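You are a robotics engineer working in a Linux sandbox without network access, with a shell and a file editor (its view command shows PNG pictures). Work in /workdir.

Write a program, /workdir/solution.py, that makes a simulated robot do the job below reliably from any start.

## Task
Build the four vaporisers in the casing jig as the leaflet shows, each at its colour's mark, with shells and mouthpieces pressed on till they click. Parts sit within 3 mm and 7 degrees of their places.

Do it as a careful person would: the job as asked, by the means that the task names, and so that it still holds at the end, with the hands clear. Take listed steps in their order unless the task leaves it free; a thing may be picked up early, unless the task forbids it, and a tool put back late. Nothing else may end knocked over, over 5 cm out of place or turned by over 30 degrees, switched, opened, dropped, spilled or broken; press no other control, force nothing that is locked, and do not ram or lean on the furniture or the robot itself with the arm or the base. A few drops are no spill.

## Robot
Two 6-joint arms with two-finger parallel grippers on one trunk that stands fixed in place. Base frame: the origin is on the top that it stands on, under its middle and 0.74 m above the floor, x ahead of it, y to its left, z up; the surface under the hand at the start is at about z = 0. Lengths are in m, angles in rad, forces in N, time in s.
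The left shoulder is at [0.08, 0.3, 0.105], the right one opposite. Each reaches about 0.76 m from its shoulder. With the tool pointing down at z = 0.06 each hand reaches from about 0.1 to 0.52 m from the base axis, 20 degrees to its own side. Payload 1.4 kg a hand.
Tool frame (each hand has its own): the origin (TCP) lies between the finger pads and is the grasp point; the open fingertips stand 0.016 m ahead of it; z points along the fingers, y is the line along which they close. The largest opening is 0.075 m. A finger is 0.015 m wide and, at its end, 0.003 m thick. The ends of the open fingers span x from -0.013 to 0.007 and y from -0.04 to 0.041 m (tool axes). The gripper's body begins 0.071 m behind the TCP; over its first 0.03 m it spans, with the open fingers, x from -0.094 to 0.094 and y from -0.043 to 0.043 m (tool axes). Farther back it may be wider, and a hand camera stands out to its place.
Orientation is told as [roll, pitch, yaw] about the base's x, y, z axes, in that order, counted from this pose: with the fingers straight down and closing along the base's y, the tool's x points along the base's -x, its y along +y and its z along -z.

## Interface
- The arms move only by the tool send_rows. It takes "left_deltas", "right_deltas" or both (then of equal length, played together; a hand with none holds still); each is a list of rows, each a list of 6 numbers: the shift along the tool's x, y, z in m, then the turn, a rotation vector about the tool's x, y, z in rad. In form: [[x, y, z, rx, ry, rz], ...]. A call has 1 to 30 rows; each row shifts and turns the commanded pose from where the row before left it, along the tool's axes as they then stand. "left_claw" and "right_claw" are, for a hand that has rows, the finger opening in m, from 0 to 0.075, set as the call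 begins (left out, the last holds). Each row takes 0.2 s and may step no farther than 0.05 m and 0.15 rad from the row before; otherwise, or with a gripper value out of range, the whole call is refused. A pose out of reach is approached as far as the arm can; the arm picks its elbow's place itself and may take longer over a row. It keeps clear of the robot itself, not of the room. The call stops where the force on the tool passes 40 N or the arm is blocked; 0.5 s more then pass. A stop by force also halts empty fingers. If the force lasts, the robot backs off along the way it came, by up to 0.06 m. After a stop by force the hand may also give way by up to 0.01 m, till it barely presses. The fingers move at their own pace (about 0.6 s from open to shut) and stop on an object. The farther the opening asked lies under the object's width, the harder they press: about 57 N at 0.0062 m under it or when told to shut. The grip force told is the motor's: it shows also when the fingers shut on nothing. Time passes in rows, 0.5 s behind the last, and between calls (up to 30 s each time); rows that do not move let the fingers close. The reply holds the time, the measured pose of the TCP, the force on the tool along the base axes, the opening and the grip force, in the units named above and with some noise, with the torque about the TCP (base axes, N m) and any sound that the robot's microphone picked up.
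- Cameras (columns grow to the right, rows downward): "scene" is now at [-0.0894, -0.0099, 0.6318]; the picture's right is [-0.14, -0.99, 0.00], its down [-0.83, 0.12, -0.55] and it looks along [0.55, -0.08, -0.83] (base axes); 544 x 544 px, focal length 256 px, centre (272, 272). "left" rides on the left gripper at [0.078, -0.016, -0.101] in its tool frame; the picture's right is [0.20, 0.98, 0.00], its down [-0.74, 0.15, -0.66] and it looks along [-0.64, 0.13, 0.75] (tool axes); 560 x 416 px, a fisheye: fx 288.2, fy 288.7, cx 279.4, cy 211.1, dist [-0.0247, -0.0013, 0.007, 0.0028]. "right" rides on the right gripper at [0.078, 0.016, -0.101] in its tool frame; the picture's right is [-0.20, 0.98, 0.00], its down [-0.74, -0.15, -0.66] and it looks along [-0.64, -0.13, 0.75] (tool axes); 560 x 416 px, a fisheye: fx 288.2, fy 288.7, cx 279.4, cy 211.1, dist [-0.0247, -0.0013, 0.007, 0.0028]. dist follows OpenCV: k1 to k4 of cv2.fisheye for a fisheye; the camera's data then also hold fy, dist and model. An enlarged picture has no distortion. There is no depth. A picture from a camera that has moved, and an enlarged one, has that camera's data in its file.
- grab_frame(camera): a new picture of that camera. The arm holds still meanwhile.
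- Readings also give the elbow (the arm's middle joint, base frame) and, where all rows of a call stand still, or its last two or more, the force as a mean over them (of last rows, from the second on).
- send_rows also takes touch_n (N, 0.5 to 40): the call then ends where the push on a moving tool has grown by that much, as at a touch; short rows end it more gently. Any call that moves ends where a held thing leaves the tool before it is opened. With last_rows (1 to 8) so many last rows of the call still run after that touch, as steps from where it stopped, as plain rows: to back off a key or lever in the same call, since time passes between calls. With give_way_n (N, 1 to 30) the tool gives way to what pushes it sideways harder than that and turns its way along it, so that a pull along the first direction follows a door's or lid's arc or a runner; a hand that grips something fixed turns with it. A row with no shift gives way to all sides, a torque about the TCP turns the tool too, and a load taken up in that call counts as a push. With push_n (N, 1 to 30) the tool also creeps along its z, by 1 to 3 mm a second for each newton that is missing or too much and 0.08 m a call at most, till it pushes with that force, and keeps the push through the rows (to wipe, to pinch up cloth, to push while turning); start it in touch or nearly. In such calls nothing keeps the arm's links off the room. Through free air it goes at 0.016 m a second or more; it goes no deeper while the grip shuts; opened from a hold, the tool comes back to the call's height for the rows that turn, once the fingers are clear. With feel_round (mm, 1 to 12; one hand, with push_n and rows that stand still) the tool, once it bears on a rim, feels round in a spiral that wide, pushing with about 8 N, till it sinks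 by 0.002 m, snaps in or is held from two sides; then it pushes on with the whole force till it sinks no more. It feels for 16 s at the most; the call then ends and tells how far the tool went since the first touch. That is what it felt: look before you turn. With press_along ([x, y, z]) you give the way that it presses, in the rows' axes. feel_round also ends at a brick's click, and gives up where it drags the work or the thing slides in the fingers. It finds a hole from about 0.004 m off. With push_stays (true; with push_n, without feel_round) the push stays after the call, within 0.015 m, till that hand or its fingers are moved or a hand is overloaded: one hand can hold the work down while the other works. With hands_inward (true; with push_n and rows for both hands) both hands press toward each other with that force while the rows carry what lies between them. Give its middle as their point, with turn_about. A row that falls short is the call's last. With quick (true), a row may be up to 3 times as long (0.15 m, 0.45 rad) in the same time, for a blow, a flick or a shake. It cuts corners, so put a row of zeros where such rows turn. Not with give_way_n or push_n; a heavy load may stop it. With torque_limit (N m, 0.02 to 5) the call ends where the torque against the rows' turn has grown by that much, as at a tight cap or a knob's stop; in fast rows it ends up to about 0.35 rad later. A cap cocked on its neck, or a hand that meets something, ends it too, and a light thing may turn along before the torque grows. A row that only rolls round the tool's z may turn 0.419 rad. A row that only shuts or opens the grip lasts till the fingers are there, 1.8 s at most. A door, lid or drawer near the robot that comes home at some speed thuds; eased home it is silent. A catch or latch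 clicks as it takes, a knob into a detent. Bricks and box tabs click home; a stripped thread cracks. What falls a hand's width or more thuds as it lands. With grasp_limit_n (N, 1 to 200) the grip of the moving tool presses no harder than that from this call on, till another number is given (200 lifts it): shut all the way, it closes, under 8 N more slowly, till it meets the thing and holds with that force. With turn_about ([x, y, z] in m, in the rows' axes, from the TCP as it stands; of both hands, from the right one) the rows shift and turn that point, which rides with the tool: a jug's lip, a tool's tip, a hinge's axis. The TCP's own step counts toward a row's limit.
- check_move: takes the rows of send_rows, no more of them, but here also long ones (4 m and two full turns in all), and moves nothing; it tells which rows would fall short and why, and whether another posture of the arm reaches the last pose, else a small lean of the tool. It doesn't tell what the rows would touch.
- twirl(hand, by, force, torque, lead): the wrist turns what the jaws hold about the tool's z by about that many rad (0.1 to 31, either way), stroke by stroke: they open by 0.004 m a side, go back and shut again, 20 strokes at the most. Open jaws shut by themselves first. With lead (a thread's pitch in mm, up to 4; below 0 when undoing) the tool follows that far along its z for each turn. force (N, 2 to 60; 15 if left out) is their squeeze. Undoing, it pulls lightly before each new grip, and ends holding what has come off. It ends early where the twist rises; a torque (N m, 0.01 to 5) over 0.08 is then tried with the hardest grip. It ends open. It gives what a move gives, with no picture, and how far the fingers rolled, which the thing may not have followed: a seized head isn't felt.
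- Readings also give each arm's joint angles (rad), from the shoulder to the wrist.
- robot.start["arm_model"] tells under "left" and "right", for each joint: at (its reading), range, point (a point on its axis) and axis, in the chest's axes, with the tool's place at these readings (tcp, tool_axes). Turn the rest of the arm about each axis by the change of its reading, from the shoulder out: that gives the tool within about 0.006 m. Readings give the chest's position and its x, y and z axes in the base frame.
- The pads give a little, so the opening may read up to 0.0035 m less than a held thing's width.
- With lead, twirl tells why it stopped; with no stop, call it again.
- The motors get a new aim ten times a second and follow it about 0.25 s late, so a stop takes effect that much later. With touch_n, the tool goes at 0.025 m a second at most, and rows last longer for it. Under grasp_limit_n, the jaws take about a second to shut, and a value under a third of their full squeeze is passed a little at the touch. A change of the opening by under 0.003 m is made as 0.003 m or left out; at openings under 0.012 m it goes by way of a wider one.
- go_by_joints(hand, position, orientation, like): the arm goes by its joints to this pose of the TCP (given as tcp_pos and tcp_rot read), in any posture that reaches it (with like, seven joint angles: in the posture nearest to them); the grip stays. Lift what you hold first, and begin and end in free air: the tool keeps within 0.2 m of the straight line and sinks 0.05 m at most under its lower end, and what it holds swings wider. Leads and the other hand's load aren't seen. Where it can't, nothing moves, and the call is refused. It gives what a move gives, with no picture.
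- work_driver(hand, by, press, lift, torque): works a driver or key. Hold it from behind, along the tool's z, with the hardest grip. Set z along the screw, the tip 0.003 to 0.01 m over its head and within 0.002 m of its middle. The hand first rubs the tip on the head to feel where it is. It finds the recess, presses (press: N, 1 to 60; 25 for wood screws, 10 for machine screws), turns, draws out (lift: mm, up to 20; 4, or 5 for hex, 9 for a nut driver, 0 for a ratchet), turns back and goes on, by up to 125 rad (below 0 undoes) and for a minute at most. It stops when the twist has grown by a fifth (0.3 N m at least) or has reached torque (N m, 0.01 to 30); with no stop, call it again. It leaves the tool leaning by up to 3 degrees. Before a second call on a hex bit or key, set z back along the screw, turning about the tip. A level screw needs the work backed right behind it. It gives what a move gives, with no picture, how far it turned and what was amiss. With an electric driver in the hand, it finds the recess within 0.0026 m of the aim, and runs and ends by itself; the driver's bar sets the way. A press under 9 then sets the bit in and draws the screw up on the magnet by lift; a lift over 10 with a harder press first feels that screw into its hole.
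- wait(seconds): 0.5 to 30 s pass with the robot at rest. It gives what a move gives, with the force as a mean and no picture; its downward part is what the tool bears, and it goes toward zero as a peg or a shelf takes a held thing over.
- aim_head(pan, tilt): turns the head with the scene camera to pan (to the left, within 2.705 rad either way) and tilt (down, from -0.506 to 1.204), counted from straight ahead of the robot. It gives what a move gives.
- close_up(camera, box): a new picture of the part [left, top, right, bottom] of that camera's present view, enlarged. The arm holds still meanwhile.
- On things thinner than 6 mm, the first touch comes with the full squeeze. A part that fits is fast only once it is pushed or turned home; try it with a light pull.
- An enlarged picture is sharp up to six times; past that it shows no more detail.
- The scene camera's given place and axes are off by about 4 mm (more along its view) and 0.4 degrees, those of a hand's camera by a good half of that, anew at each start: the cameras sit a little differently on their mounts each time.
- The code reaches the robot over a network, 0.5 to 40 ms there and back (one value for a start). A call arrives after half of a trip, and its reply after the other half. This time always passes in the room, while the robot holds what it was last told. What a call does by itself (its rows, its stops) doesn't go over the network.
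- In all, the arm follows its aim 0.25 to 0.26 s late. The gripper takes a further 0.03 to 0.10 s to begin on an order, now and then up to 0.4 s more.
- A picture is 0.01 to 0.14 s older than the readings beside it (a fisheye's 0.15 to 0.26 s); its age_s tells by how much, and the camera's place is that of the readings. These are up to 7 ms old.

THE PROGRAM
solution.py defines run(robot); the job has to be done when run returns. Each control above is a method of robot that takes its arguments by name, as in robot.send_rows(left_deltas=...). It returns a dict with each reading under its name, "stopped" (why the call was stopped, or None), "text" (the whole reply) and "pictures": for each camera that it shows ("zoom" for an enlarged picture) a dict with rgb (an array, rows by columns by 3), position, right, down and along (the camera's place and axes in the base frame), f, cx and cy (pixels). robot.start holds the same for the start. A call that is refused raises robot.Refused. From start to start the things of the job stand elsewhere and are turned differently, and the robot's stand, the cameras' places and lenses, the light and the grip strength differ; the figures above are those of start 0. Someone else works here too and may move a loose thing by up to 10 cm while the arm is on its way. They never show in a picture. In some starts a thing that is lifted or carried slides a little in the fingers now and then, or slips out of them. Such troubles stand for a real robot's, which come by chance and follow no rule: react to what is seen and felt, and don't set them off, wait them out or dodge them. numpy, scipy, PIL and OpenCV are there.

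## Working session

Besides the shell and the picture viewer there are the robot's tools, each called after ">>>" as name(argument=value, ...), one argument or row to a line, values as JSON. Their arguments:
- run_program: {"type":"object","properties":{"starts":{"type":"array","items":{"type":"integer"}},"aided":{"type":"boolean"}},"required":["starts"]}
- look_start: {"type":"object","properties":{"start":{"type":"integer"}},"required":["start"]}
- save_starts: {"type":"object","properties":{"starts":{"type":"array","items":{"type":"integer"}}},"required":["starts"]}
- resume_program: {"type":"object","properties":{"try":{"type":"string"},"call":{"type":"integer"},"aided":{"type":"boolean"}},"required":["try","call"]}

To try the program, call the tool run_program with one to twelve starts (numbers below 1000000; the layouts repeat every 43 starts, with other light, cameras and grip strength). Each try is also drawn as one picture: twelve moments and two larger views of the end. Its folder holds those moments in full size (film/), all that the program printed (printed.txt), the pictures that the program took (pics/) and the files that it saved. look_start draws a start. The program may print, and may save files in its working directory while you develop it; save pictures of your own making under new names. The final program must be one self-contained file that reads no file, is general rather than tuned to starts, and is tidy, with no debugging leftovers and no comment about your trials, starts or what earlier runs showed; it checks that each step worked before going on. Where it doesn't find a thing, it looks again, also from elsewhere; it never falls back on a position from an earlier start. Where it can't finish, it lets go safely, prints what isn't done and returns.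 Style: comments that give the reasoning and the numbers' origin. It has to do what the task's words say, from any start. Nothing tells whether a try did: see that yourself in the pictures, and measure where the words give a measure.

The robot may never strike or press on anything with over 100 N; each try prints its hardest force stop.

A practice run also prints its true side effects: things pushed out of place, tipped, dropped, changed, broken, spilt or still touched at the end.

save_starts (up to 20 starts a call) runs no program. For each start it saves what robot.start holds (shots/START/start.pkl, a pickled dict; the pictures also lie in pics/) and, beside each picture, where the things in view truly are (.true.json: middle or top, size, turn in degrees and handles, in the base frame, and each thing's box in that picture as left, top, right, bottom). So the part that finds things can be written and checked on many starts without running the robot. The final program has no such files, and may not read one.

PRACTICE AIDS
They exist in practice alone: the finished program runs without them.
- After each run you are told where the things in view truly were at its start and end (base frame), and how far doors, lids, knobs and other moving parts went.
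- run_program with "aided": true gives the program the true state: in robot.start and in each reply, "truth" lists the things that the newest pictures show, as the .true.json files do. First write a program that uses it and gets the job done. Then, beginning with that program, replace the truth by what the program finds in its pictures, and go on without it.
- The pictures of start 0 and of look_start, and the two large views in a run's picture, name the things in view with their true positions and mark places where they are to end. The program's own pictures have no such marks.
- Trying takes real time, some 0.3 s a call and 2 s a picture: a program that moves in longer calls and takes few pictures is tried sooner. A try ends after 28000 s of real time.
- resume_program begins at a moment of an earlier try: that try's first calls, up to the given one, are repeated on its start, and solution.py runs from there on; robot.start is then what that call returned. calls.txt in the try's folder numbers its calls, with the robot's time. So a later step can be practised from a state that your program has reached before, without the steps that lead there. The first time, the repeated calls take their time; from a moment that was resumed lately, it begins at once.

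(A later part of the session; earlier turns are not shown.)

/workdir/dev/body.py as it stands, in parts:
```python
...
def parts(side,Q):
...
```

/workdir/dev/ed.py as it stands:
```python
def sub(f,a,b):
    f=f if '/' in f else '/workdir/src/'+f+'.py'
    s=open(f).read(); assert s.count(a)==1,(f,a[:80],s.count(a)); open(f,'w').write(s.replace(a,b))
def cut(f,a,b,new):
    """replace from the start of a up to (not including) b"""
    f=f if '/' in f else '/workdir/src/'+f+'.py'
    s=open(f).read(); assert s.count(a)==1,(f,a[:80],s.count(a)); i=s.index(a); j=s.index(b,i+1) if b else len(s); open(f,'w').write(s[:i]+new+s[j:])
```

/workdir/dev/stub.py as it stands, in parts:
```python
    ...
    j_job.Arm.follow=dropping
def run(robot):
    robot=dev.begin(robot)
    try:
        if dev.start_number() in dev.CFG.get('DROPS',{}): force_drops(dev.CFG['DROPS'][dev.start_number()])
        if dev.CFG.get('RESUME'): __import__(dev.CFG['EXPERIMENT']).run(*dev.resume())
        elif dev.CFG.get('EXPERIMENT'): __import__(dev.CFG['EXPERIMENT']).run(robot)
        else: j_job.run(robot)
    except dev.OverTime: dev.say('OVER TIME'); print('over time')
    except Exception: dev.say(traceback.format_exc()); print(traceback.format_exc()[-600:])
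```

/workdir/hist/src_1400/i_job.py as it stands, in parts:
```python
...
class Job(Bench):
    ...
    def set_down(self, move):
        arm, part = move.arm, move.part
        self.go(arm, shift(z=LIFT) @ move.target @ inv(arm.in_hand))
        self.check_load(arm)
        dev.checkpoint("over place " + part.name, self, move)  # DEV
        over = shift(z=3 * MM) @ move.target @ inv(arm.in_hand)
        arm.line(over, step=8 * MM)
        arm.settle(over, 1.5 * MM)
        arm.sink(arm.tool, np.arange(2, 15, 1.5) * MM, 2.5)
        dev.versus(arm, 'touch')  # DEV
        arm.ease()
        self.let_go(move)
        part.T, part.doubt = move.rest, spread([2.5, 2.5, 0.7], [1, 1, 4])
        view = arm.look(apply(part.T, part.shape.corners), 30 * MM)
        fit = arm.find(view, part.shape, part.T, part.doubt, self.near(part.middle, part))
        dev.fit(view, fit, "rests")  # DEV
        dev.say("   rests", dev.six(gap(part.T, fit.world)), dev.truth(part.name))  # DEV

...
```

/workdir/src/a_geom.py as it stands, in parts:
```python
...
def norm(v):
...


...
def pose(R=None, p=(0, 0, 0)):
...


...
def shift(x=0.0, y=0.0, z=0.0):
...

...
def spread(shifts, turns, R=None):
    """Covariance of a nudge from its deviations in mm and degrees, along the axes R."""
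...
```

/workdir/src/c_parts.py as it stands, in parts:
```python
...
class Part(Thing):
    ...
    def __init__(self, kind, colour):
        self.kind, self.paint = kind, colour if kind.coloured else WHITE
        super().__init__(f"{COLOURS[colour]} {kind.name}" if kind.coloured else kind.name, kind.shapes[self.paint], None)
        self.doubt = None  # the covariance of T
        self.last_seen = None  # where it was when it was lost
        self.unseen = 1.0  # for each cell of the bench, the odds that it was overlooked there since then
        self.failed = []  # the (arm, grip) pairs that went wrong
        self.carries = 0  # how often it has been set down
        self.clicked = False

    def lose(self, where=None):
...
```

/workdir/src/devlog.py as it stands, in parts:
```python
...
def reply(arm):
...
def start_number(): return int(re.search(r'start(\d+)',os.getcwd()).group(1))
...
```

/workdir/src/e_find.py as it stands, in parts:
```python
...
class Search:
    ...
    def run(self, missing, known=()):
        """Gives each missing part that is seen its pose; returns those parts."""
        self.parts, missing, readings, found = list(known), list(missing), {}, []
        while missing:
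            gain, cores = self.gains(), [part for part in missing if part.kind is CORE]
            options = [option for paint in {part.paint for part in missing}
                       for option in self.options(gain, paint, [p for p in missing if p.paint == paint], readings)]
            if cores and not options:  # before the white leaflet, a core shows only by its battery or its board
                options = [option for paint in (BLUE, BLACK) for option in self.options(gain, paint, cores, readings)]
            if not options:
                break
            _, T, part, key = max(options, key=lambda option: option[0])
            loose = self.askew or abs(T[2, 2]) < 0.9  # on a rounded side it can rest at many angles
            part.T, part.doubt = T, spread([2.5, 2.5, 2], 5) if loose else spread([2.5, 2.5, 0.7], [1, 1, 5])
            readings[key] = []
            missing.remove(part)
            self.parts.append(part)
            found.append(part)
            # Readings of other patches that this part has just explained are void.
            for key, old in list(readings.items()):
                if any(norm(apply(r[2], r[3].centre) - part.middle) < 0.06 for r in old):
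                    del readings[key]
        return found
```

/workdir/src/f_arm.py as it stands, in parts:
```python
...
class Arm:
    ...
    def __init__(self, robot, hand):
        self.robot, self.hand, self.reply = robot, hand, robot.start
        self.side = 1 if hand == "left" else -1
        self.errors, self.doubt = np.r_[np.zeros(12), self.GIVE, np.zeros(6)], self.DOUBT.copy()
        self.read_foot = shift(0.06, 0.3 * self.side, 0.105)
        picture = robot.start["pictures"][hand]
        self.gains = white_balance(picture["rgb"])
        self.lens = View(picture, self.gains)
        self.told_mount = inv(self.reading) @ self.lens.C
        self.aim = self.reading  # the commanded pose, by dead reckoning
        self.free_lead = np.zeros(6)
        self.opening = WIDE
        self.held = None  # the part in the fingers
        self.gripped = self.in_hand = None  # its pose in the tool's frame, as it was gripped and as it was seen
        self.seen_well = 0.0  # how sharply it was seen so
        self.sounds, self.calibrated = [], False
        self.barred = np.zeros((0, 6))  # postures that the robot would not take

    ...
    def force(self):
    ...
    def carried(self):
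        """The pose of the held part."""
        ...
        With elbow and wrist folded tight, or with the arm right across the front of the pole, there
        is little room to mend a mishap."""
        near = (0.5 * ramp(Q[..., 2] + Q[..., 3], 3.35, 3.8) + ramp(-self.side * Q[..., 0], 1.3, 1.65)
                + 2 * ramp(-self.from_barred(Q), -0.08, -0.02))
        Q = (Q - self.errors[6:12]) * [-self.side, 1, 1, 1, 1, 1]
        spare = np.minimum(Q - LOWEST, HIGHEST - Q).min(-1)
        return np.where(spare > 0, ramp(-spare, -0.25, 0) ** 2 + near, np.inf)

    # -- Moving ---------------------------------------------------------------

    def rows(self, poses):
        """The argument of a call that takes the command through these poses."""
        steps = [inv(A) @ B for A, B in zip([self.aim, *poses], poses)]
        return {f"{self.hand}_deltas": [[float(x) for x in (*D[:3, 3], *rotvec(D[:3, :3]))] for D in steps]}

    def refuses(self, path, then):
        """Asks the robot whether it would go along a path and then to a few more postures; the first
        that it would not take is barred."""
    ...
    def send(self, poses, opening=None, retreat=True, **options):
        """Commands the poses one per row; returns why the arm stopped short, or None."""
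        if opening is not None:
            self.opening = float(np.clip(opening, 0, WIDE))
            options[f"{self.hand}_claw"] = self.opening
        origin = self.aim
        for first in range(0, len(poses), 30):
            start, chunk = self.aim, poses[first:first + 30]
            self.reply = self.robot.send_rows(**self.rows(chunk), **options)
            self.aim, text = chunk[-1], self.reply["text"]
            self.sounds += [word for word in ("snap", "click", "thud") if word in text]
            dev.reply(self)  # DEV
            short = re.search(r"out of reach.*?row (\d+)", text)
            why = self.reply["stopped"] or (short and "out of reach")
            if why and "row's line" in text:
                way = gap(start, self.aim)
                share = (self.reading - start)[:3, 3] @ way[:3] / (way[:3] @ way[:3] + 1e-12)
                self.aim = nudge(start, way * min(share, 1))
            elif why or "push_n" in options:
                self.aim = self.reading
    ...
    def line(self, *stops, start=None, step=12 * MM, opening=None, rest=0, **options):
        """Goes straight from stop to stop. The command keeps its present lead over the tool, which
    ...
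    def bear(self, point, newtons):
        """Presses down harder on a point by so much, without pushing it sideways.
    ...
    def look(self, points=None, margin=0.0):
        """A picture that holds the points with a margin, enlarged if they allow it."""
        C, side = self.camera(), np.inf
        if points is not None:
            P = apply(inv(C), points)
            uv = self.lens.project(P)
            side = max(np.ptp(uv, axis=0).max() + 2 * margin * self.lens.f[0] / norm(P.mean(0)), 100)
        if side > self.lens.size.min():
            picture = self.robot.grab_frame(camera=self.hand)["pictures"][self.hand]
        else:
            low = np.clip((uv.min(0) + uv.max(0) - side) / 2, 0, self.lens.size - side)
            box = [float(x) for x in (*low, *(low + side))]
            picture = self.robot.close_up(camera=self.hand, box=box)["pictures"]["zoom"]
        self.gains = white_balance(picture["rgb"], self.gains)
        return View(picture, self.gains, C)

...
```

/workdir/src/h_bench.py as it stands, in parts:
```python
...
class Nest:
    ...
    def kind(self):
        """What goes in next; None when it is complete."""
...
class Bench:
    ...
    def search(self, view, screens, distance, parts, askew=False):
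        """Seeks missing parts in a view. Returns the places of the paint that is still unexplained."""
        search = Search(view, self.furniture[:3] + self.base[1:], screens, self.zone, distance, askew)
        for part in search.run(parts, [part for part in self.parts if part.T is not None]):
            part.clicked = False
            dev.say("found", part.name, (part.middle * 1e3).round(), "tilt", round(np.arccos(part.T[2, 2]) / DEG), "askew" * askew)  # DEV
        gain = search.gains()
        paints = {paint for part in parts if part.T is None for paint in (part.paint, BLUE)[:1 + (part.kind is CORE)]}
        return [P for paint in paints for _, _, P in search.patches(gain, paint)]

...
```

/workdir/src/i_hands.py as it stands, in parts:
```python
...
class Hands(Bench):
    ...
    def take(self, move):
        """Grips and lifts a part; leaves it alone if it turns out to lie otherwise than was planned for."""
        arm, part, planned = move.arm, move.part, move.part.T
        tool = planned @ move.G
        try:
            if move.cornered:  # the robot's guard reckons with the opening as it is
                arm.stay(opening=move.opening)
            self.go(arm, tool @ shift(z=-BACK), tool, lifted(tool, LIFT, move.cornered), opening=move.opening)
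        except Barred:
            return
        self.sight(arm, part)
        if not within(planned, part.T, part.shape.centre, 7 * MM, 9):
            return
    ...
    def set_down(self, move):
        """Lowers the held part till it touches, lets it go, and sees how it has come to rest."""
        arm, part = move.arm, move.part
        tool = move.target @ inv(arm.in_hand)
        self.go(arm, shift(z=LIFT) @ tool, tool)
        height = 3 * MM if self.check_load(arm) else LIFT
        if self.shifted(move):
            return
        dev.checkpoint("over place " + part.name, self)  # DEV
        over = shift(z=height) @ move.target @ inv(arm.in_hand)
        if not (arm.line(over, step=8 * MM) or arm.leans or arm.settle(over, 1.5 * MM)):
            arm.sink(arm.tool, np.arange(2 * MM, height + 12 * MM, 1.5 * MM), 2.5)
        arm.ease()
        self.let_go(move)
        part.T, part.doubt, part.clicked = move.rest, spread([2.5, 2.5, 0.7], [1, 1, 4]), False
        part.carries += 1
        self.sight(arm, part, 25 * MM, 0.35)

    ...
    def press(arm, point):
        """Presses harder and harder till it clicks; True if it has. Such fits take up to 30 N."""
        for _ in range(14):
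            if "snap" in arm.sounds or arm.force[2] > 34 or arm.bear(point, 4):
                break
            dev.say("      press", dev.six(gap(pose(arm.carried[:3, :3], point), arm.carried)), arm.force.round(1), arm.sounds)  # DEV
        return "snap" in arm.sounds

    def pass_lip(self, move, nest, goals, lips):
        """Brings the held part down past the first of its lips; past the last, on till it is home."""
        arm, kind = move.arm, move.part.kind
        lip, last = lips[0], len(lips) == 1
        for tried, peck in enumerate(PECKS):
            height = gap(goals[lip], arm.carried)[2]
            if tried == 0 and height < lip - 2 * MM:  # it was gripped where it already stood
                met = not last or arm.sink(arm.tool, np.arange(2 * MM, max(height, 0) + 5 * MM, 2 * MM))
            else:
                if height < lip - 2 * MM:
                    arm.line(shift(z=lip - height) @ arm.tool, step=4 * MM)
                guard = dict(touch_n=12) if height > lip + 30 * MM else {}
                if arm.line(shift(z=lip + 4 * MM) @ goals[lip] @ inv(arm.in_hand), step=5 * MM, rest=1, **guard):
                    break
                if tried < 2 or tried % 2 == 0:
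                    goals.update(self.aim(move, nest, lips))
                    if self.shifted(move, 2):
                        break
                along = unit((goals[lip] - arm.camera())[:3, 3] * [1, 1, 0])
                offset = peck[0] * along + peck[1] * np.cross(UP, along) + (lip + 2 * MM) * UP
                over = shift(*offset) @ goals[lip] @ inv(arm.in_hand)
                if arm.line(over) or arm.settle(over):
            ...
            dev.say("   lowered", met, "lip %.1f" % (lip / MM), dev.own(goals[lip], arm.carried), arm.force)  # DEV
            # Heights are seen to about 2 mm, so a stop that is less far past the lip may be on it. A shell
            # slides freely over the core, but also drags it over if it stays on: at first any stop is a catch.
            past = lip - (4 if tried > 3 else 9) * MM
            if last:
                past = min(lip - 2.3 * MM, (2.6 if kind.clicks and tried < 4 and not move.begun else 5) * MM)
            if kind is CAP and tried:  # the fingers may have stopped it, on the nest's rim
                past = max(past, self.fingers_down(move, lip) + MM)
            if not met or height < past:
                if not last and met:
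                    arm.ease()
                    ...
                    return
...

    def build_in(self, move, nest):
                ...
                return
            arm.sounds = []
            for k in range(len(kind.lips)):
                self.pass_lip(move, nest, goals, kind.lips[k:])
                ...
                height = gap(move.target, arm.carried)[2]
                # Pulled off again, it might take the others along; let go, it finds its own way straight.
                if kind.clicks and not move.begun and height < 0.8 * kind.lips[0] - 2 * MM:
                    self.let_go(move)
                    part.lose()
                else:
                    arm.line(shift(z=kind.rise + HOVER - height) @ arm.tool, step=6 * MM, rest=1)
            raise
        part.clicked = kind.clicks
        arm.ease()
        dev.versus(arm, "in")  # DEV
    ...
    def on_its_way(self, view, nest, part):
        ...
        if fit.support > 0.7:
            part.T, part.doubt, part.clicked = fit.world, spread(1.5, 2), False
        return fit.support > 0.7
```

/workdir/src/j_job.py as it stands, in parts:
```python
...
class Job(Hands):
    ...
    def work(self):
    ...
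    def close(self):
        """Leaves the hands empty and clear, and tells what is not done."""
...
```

```bash
cd /workdir && python3 - <<'E'
import sys; sys.path.insert(0,'dev')
from ed import *
sub('f_arm','''        self.sounds, self.calibrated = [], False
''','''        self.work = None  # the part that it last reached for
        self.calibrated = False
''')
sub('f_arm','''            self.reply = self.robot.send_rows(**self.rows(chunk), **options)
            self.aim, text = chunk[-1], self.reply["text"]
            self.sounds += [word for word in ("snap", "click", "thud") if word in text]
''','''            self.reply = self.listen(self.robot.send_rows(**self.rows(chunk), **options))
            self.aim, text = chunk[-1], self.reply["text"]
''')
sub('f_arm','''    # -- Moving ---------------------------------------------------------------
''','''    def listen(self, reply):
        """Notes a click in any reply: a part that is nearly home may take as the fingers close or open."""
        if self.work and re.search(r"\\bsnap\\b", reply["text"]):
            self.work.clicked = True
        return reply

    # -- Moving ---------------------------------------------------------------
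''')
sub('f_arm','''picture = self.robot.grab_frame(camera=self.hand)["pictures"][self.hand]''','''picture = self.listen(self.robot.grab_frame(camera=self.hand))["pictures"][self.hand]''')
sub('f_arm','''picture = self.robot.close_up(camera=self.hand, box=box)["pictures"]["zoom"]''','''picture = self.listen(self.robot.close_up(camera=self.hand, box=box))["pictures"]["zoom"]''')
sub('h_bench','''        for part in search.run(parts, [part for part in self.parts if part.T is not None]):
            part.clicked = False
            dev.say(''','''        before = [part for part in parts if part.T is None]  # DEV
        search.run(parts, [part for part in self.parts if part.T is not None])
        for part in [part for part in before if part.T is not None]:  # DEV
            dev.say(''')
sub('e_find','''        """Gives each missing part that is seen its pose; returns those parts."""
        self.parts, missing, readings, found = list(known), list(missing), {}, []
''','''        """Gives each missing part that is seen its pose."""
        self.parts, missing, readings = list(known), list(missing), {}
''')
sub('e_find','''            self.parts.append(part)
            found.append(part)
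''','''            self.parts.append(part)
''')
sub('e_find','''                    del readings[key]
        return found''','''                    del readings[key]''')
sub('i_hands','''        tool = planned @ move.G
        try:''','''        arm.work, part.clicked = part, part.clicked and move.begun
        tool = planned @ move.G
        try:''')
sub('i_hands','''        part.T, part.doubt, part.clicked = move.rest, spread([2.5, 2.5, 0.7], [1, 1, 4]), False
''','''        part.T, part.doubt = move.rest, spread([2.5, 2.5, 0.7], [1, 1, 4])
''')
cut('i_hands','''        """Presses harder and harder till it clicks''','''    def pass_lip(''','''        """Presses the held part harder and harder onto a point, till it clicks; True if it has.

        Such fits take up to 30 N. A straight push keeps the hand within 2.4 mm of its line; if it
        strays farther, the stack is tipping under it and is brought upright again.
        """
        for _ in range(14):
            off = (point - arm.carried[:3, 3]) * [1, 1, 0]
            if norm(off) > 2.6 * MM and not arm.held.clicked:
                arm.line(shift(*off) @ arm.tool, step=1.5 * MM, rest=1)
                dev.say("      steer", dev.six(gap(pose(arm.carried[:3, :3], point), arm.carried)), arm.force.round(1))  # DEV
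            if arm.held.clicked or arm.force[2] > 34 or arm.bear(point, 4):
                break
            dev.say("      press", dev.six(gap(pose(arm.carried[:3, :3], point), arm.carried)), arm.force.round(1), ["snap"] * arm.held.clicked)  # DEV
        return arm.held.clicked

''')
sub('i_hands','''                if arm.line(shift(z=lip + 4 * MM) @ goals[lip] @ inv(arm.in_hand), step=5 * MM, rest=1, **guard):
''','''                clear = lip + (8 if tried else 4) * MM  # what it has caught on may have tipped, and must come free
                if arm.line(shift(z=clear) @ goals[lip] @ inv(arm.in_hand), step=5 * MM, rest=1, **guard):
''')
sub('i_hands','''            if not met or height < past:
''','''            if not met or height < past or move.part.clicked:
''')
sub('i_hands','''            arm.sounds = []
''','')
sub('i_hands','''                # Pulled off again, it might take the others along; let go, it finds its own way straight.
                if kind.clicks and not move.begun and height < 0.8 * kind.lips[0] - 2 * MM:
''','''                # Pulled off again, it might take the others along; let go, it finds its own way straight.
                # If it has had that chance and still stands too high, something is in its way.
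                stuck = move.begun and gap(move.target, part.T)[2] > 3 * MM
                if part.clicked or (kind.clicks and not stuck and height < 0.8 * kind.lips[0] - 2 * MM):
''')
sub('i_hands','''        part.clicked = kind.clicks
''','')
sub('i_hands','''            part.T, part.doubt, part.clicked = fit.world, spread(1.5, 2), False
''','''            part.T, part.doubt = fit.world, spread(1.5, 2)
''')
sub('c_parts','''        self.clicked = False
''','''        self.clicked = False  # it was heard to go home
''')
E
grep -n "\.run(" src/*.py dev/*.py | head; sed -n '/def press/,/def inspect/p' src/i_hands.py
cat > dev/exp_hover.py <<'E'
from j_job import *
def run(job,*_):
    for a in job.arms: a.work=a.held
    go=job.go
    def once(*a,**k): job.go=go
    job.go=once
    move=job.move; n=len(job.nest.parts); nest=job.nest
    if dev.CFG.get('NOSTEER'):
        def press(arm,point):
            for _ in range(14):
                if arm.held.clicked or arm.force[2]>34 or arm.bear(point,4): break
                dev.say("      press", dev.six(gap(pose(arm.carried[:3, :3], point), arm.carried)), arm.force.round(1), arm.held.clicked)
            return arm.held.clicked
        job.press=press
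    adv=job.advance
    job.advance=lambda: len(nest.parts)==n and adv()
    job.work(); job.close()
E
cat > dev/cfg.py <<'E'
LIMIT=9000
DROPS={}
RESUME='034_start89/ck1106.pkl'
EXPERIMENT='exp_hover'
E
sed -n 1104,1108p runs/034_start89/calls.txt
```

```text
src/h_bench.py:217:        search.run(parts, [part for part in self.parts if part.T is not None])
dev/dettest.py:18:    S=Search(v,flat,arm_things(),zone,0.75); parts=new_parts(); found=S.run(parts)
dev/handsearch.py:30:        S.judge=judge; p.T=None; S.run([p],others)
dev/stub.py:19:        if dev.CFG.get('RESUME'): __import__(dev.CFG['EXPERIMENT']).run(*dev.resume())
dev/stub.py:20:        elif dev.CFG.get('EXPERIMENT'): __import__(dev.CFG['EXPERIMENT']).run(robot)
dev/stub.py:21:        else: j_job.run(robot)
    def press(arm, point):
        """Presses the held part harder and harder onto a point, till it clicks; True if it has.

        Such fits take up to 30 N. A straight push keeps the hand within 2.4 mm of its line; if it
        strays farther, the stack is tipping under it and is brought upright again.
        """
        for _ in range(14):
            off = (point - arm.carried[:3, 3]) * [1, 1, 0]
            if norm(off) > 2.6 * MM and not arm.held.clicked:
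                arm.line(shift(*off) @ arm.tool, step=1.5 * MM, rest=1)
                dev.say("      steer", dev.six(gap(pose(arm.carried[:3, :3], point), arm.carried)), arm.force.round(1))  # DEV
            if arm.held.clicked or arm.force[2] > 34 or arm.bear(point, 4):
                break
            dev.say("      press", dev.six(gap(pose(arm.carried[:3, :3], point), arm.carried)), arm.force.round(1), ["snap"] * arm.held.clicked)  # DEV
        return arm.held.clicked

    def pass_lip(self, move, nest, goals, lips):
        """Brings the held part down past the first of its lips; past the last, on till it is home."""
        arm, kind = move.arm, move.part.kind
        lip, last = lips[0], len(lips) == 1
        for tried, peck in enumerate(PECKS):
            height = gap(goals[lip], arm.carried)[2]
            if tried == 0 and height < lip - 2 * MM:  # it was gripped where it already stood
                met = not last or arm.sink(arm.tool, np.arange(2 * MM, max(height, 0) + 5 * MM, 2 * MM))
            else:
                if height < lip - 2 * MM:
                    arm.line(shift(z=lip - height) @ arm.tool, step=4 * MM)
                guard = dict(touch_n=12) if height > lip + 30 * MM else {}
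                clear = lip + (8 if tried else 4) * MM  # what it has caught on may have tipped, and must come free
                if arm.line(shift(z=clear) @ goals[lip] @ inv(arm.in_hand), step=5 * MM, rest=1, **guard):
                    break
                if tried < 2 or tried % 2 == 0:
                    goals.update(self.aim(move, nest, lips))
                    if self.shifted(move, 2):
                        break
                along = unit((goals[lip] - arm.camera())[:3, 3] * [1, 1, 0])
                offset = peck[0] * along + peck[1] * np.cross(UP, along) + (lip + 2 * MM) * UP
                over = shift(*offset) @ goals[lip] @ inv(arm.in_hand)
                if arm.line(over) or arm.settle(over):
                    break
                dev.say("   peck", tried, dev.own(goals[lip], arm.carried), arm.force)  # DEV
                met = arm.sink(over, self.depths(move, lip), 3.5 if last else 6)
            height = gap(goals[lip], arm.carried)[2]
            dev.say("   lowered", met, "lip %.1f" % (lip / MM), dev.own(goals[lip], arm.carried), arm.force)  # DEV
            # Heights are seen to about 2 mm, so a stop that is less far past the lip may be on it. A shell
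            # slides freely over the core, but also drags it over if it stays on: at first any stop is a catch.
            past = lip - (4 if tried > 3 else 9) * MM
            if last:
                past = min(lip - 2.3 * MM, (2.6 if kind.clicks and tried < 4 and not move.begun else 5) * MM)
            if kind is CAP and tried:  # the fingers may have stopped it, on the nest's rim
                past = max(past, self.fingers_down(move, lip) + MM)
            if not met or height < past or move.part.clicked:
                if not last and met:
                    arm.ease()
                if not (last and kind.clicks) or self.press(arm, goals[lip][:3, 3]):
                    return
                break  # it has slid in the fingers by now, or it is wedged
            arm.ease()
        raise Trouble(f"the {move.part.name} does not go home")

    def build_in(self, move, nest):
        """Puts the held part in its place, lets it go and checks it."""
        arm, part, kind = move.arm, move.part, move.part.kind
        if not move.begun:
            self.go(arm, shift(z=kind.rise + HOVER) @ move.target @ inv(arm.in_hand))
        dev.checkpoint("hover " + part.name, self)  # DEV
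        try:
            goals = self.aim(move, nest, kind.lips)
            if self.shifted(move):
                return
            for k in range(len(kind.lips)):
                self.pass_lip(move, nest, goals, kind.lips[k:])
        except Trouble:
            nest.doubtful = True
            if arm.held:
                arm.ease()
                height = gap(move.target, arm.carried)[2]
                # Pulled off again, it might take the others along; let go, it finds its own way straight.
                # If it has had that chance and still stands too high, something is in its way.
                stuck = move.begun and gap(move.target, part.T)[2] > 3 * MM
                if part.clicked or (kind.clicks and not stuck and height < 0.8 * kind.lips[0] - 2 * MM):
                    self.let_go(move)
                    part.lose()
                else:
                    arm.line(shift(z=kind.rise + HOVER - height) @ arm.tool, step=6 * MM, rest=1)
            raise
        arm.ease()
        dev.versus(arm, "in")  # DEV
        self.let_go(move)
        view, _ = self.view_nest(arm, nest, apply(move.target, part.shape.corners))
        if not self.seated(view, nest, part):
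            nest.doubtful = True
            part.lose()
            raise Trouble(f"the {part.name} is not seen in its place")
        nest.parts.append(part)
        dev.checkpoint("built " + part.name, self)  # DEV

    def inspect(self, nest):
1104 1260.8 s send_rows
1105 1261.6 s send_rows
1106 1262.5 s send_rows
1107 1262.6 s close_up
1108 1263.7 s send_rows
```

>>> resume_program(
  try="034_start89",
  call=1106,
)

```text
start 89: the program ran to its end; ended at 1263 s after 0 calls; force stops 1, the hardest at 41 N; side effects: mouth purple is still touched; picture: runs/035_start89/film.png
truly, at the start (base frame, m): red end cap middle [0.242, 0.093, 0.009], turned -170.0 degrees; padded core middle [0.368, -0.067, 0.04], turned 11.0 degrees; top seal middle [0.474, -0.571, 0.007], turned 142.0 degrees; yellow end cap middle [0.356, -0.221, 0.009], turned -128.0 degrees; padded core middle [0.531, -0.452, 0.04], turned 55.0 degrees; blue end cap middle [0.473, 0.044, 0.009], turned -82.0 degrees; padded core middle [0.379, -0.308, 0.021], turned -71.0 degrees; top seal middle [0.187, -0.231, 0.007], turned -100.0 degrees; purple end cap middle [0.072, 0.077, 0.009], turned -153.0 degrees; padded core middle [0.242, -0.228, 0.04], turned -95.0 degrees; top seal middle [0.168, -0.141, 0.007], turned -164.0 degrees; red shell middle [0.453, -0.041, 0.012], turned -156.0 degrees; red mouthpiece middle [0.301, -0.438, 0.01], turned -110.0 degrees; yellow shell middle [0.353, 0.094, 0.012], turned 22.0 degrees; yellow mouthpiece middle [0.446, -0.383, 0.015], turned -124.0 degrees; blue shell middle [0.231, -0.021, 0.012], turned 26.0 degrees
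truly, at the end (base frame, m): red end cap middle [0.303, -0.117, 0.015], turned -91.0 degrees; padded core middle [0.304, -0.18, 0.049], turned -90.0 degrees; yellow end cap middle [0.303, -0.179, 0.015], turned -90.0 degrees; blue end cap middle [0.303, -0.241, 0.015], turned -91.0 degrees; purple end cap middle [0.303, -0.303, 0.015], turned 89.0 degrees; red shell middle [0.303, -0.117, 0.053], turned 90.0 degrees; red mouthpiece middle [0.303, -0.117, 0.1], turned -91.0 degrees; yellow shell middle [0.303, -0.179, 0.053], turned -90.0 degrees; yellow mouthpiece middle [0.303, -0.179, 0.1], turned -91.0 degrees; blue shell middle [0.303, -0.241, 0.053], turned 89.0 degrees; blue mouthpiece middle [0.303, -0.241, 0.1], turned -92.0 degrees; purple shell middle [0.304, -0.303, 0.053], turned 89.0 degrees; purple mouthpiece middle [0.304, -0.303, 0.1], turned 89.0 degrees; core holder middle [0.417, -0.21, 0.01], turned -90.0 degrees; leaflet middle [0.609, -0.191, 0.133], turned -91.0 degrees; clear cover middle [0.342, 0.205, 0.061], turned 0.0 degrees
t("hover " + part.name, self)  # DEV
    ~~~~~~~~~~~~~~^^^^^^^^^^^^^^^^^^^^^^^^^^^^
  File "/workdir/src/devlog.py", line 57, in checkpoint
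    if ON and CFG.get('CHECK',1) and ROBOT is not None: dump(state,'ck%04d.pkl'%calls); say('   CK',calls,tag,'%d MB'%(__import__('resource').getrusage(0).ru_maxrss/1024))
                                                        ~~~~^^^^^^^^^^^^^^^^^^^^^^^^^^
  File "/workdir/src/devlog.py", line 49, in dump
    with open(path,'wb') as f: P(f).dump(obj)
                               ~~~~~~~~~^^^^^
AttributeError: Can't get local object 'run.<locals>.once'
```

```bash
cd /workdir && echo "CHECK=0" >> dev/cfg.py
```

```text
(no output)
```

>>> resume_program(
  try="034_start89",
  call=1106,
)

```text
start 89: the program ran to its end; ended at 1462 s after 196 calls; force stops 0; side effects: none; picture: runs/036_start89/film.png
truly, at the start (base frame, m): red end cap middle [0.242, 0.093, 0.009], turned -170.0 degrees; padded core middle [0.368, -0.067, 0.04], turned 11.0 degrees; top seal middle [0.474, -0.571, 0.007], turned 142.0 degrees; yellow end cap middle [0.356, -0.221, 0.009], turned -128.0 degrees; padded core middle [0.531, -0.452, 0.04], turned 55.0 degrees; blue end cap middle [0.473, 0.044, 0.009], turned -82.0 degrees; padded core middle [0.379, -0.308, 0.021], turned -71.0 degrees; top seal middle [0.187, -0.231, 0.007], turned -100.0 degrees; purple end cap middle [0.072, 0.077, 0.009], turned -153.0 degrees; padded core middle [0.242, -0.228, 0.04], turned -95.0 degrees; top seal middle [0.168, -0.141, 0.007], turned -164.0 degrees; red shell middle [0.453, -0.041, 0.012], turned -156.0 degrees; red mouthpiece middle [0.301, -0.438, 0.01], turned -110.0 degrees; yellow shell middle [0.353, 0.094, 0.012], turned 22.0 degrees; yellow mouthpiece middle [0.446, -0.383, 0.015], turned -124.0 degrees; blue shell middle [0.231, -0.021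, 0.012], turned 26.0 degrees
truly, at the end (base frame, m): yellow end cap middle [0.303, -0.179, 0.015], turned -90.0 degrees; blue end cap middle [0.303, -0.241, 0.015], turned -91.0 degrees; purple end cap middle [0.303, -0.303, 0.015], turned 89.0 degrees; red shell middle [0.303, -0.117, 0.053], turned 90.0 degrees; red mouthpiece middle [0.303, -0.117, 0.1], turned -91.0 degrees; yellow shell middle [0.303, -0.179, 0.053], turned -90.0 degrees; yellow mouthpiece middle [0.303, -0.179, 0.1], turned -91.0 degrees; blue shell middle [0.303, -0.241, 0.053], turned 89.0 degrees; blue mouthpiece middle [0.303, -0.241, 0.1], turned -92.0 degrees; purple shell middle [0.303, -0.303, 0.053], turned 89.0 degrees; purple mouthpiece middle [0.303, -0.303, 0.1], turned 89.0 degrees; clear cover middle [0.342, 0.205, 0.061], turned 0.0 degrees
Looking again: the purple mouthpiece does not go home.
Looking again: the purple mouthpiece is not where it was seen.
Looking again: the purple mouthpiece does not go home.
Looking again: the purple mouthpiece does not go home.
Looking again: the purple mouthpiece does not go home.
Looking again: the purple mouthpiece does not go home.
Not done: purple from its mouthpiece on.
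```

```bash
cd /workdir && python3 - <<'E'
import sys; sys.path.insert(0,'dev')
from ed import *
sub('/workdir/dev/stub.py','''def run(robot):''','''def bad_aim(sd):
    """practice: the first aims of each move are off sideways, to exercise catches"""
    import numpy as np
    rng=np.random.default_rng(dev.start_number()); aim=j_job.Hands.aim
    def off(self,move,nest,lips):
        goals=aim(self,move,nest,lips)
        move.aims=getattr(move,'aims',0)+1
        if not hasattr(move,'bias'): move.bias=rng.normal(size=2)*sd*1e-3
        if move.aims>2 or move.begun or not move.part.kind.clicks: return goals
        dev.say('   BIAS',move.bias*1e3)
        return {k:j_job.shift(*move.bias)@T for k,T in goals.items()}
    j_job.Hands.aim=off
def run(robot):''')
sub('/workdir/dev/stub.py','''        if dev.CFG.get('RESUME')''','''        if dev.start_number() in dev.CFG.get('BIAS',{}): bad_aim(dev.CFG['BIAS'][dev.start_number()])
        if dev.CFG.get('RESUME')''')
E
cat > dev/cfg.py <<'E'
LIMIT=9000
DROPS={}
BIAS={97:1.3,100:1.3,103:1.3,106:1.6,109:1.6}
E
cp dev/stub.py solution.py
```

```text
(no output)
```

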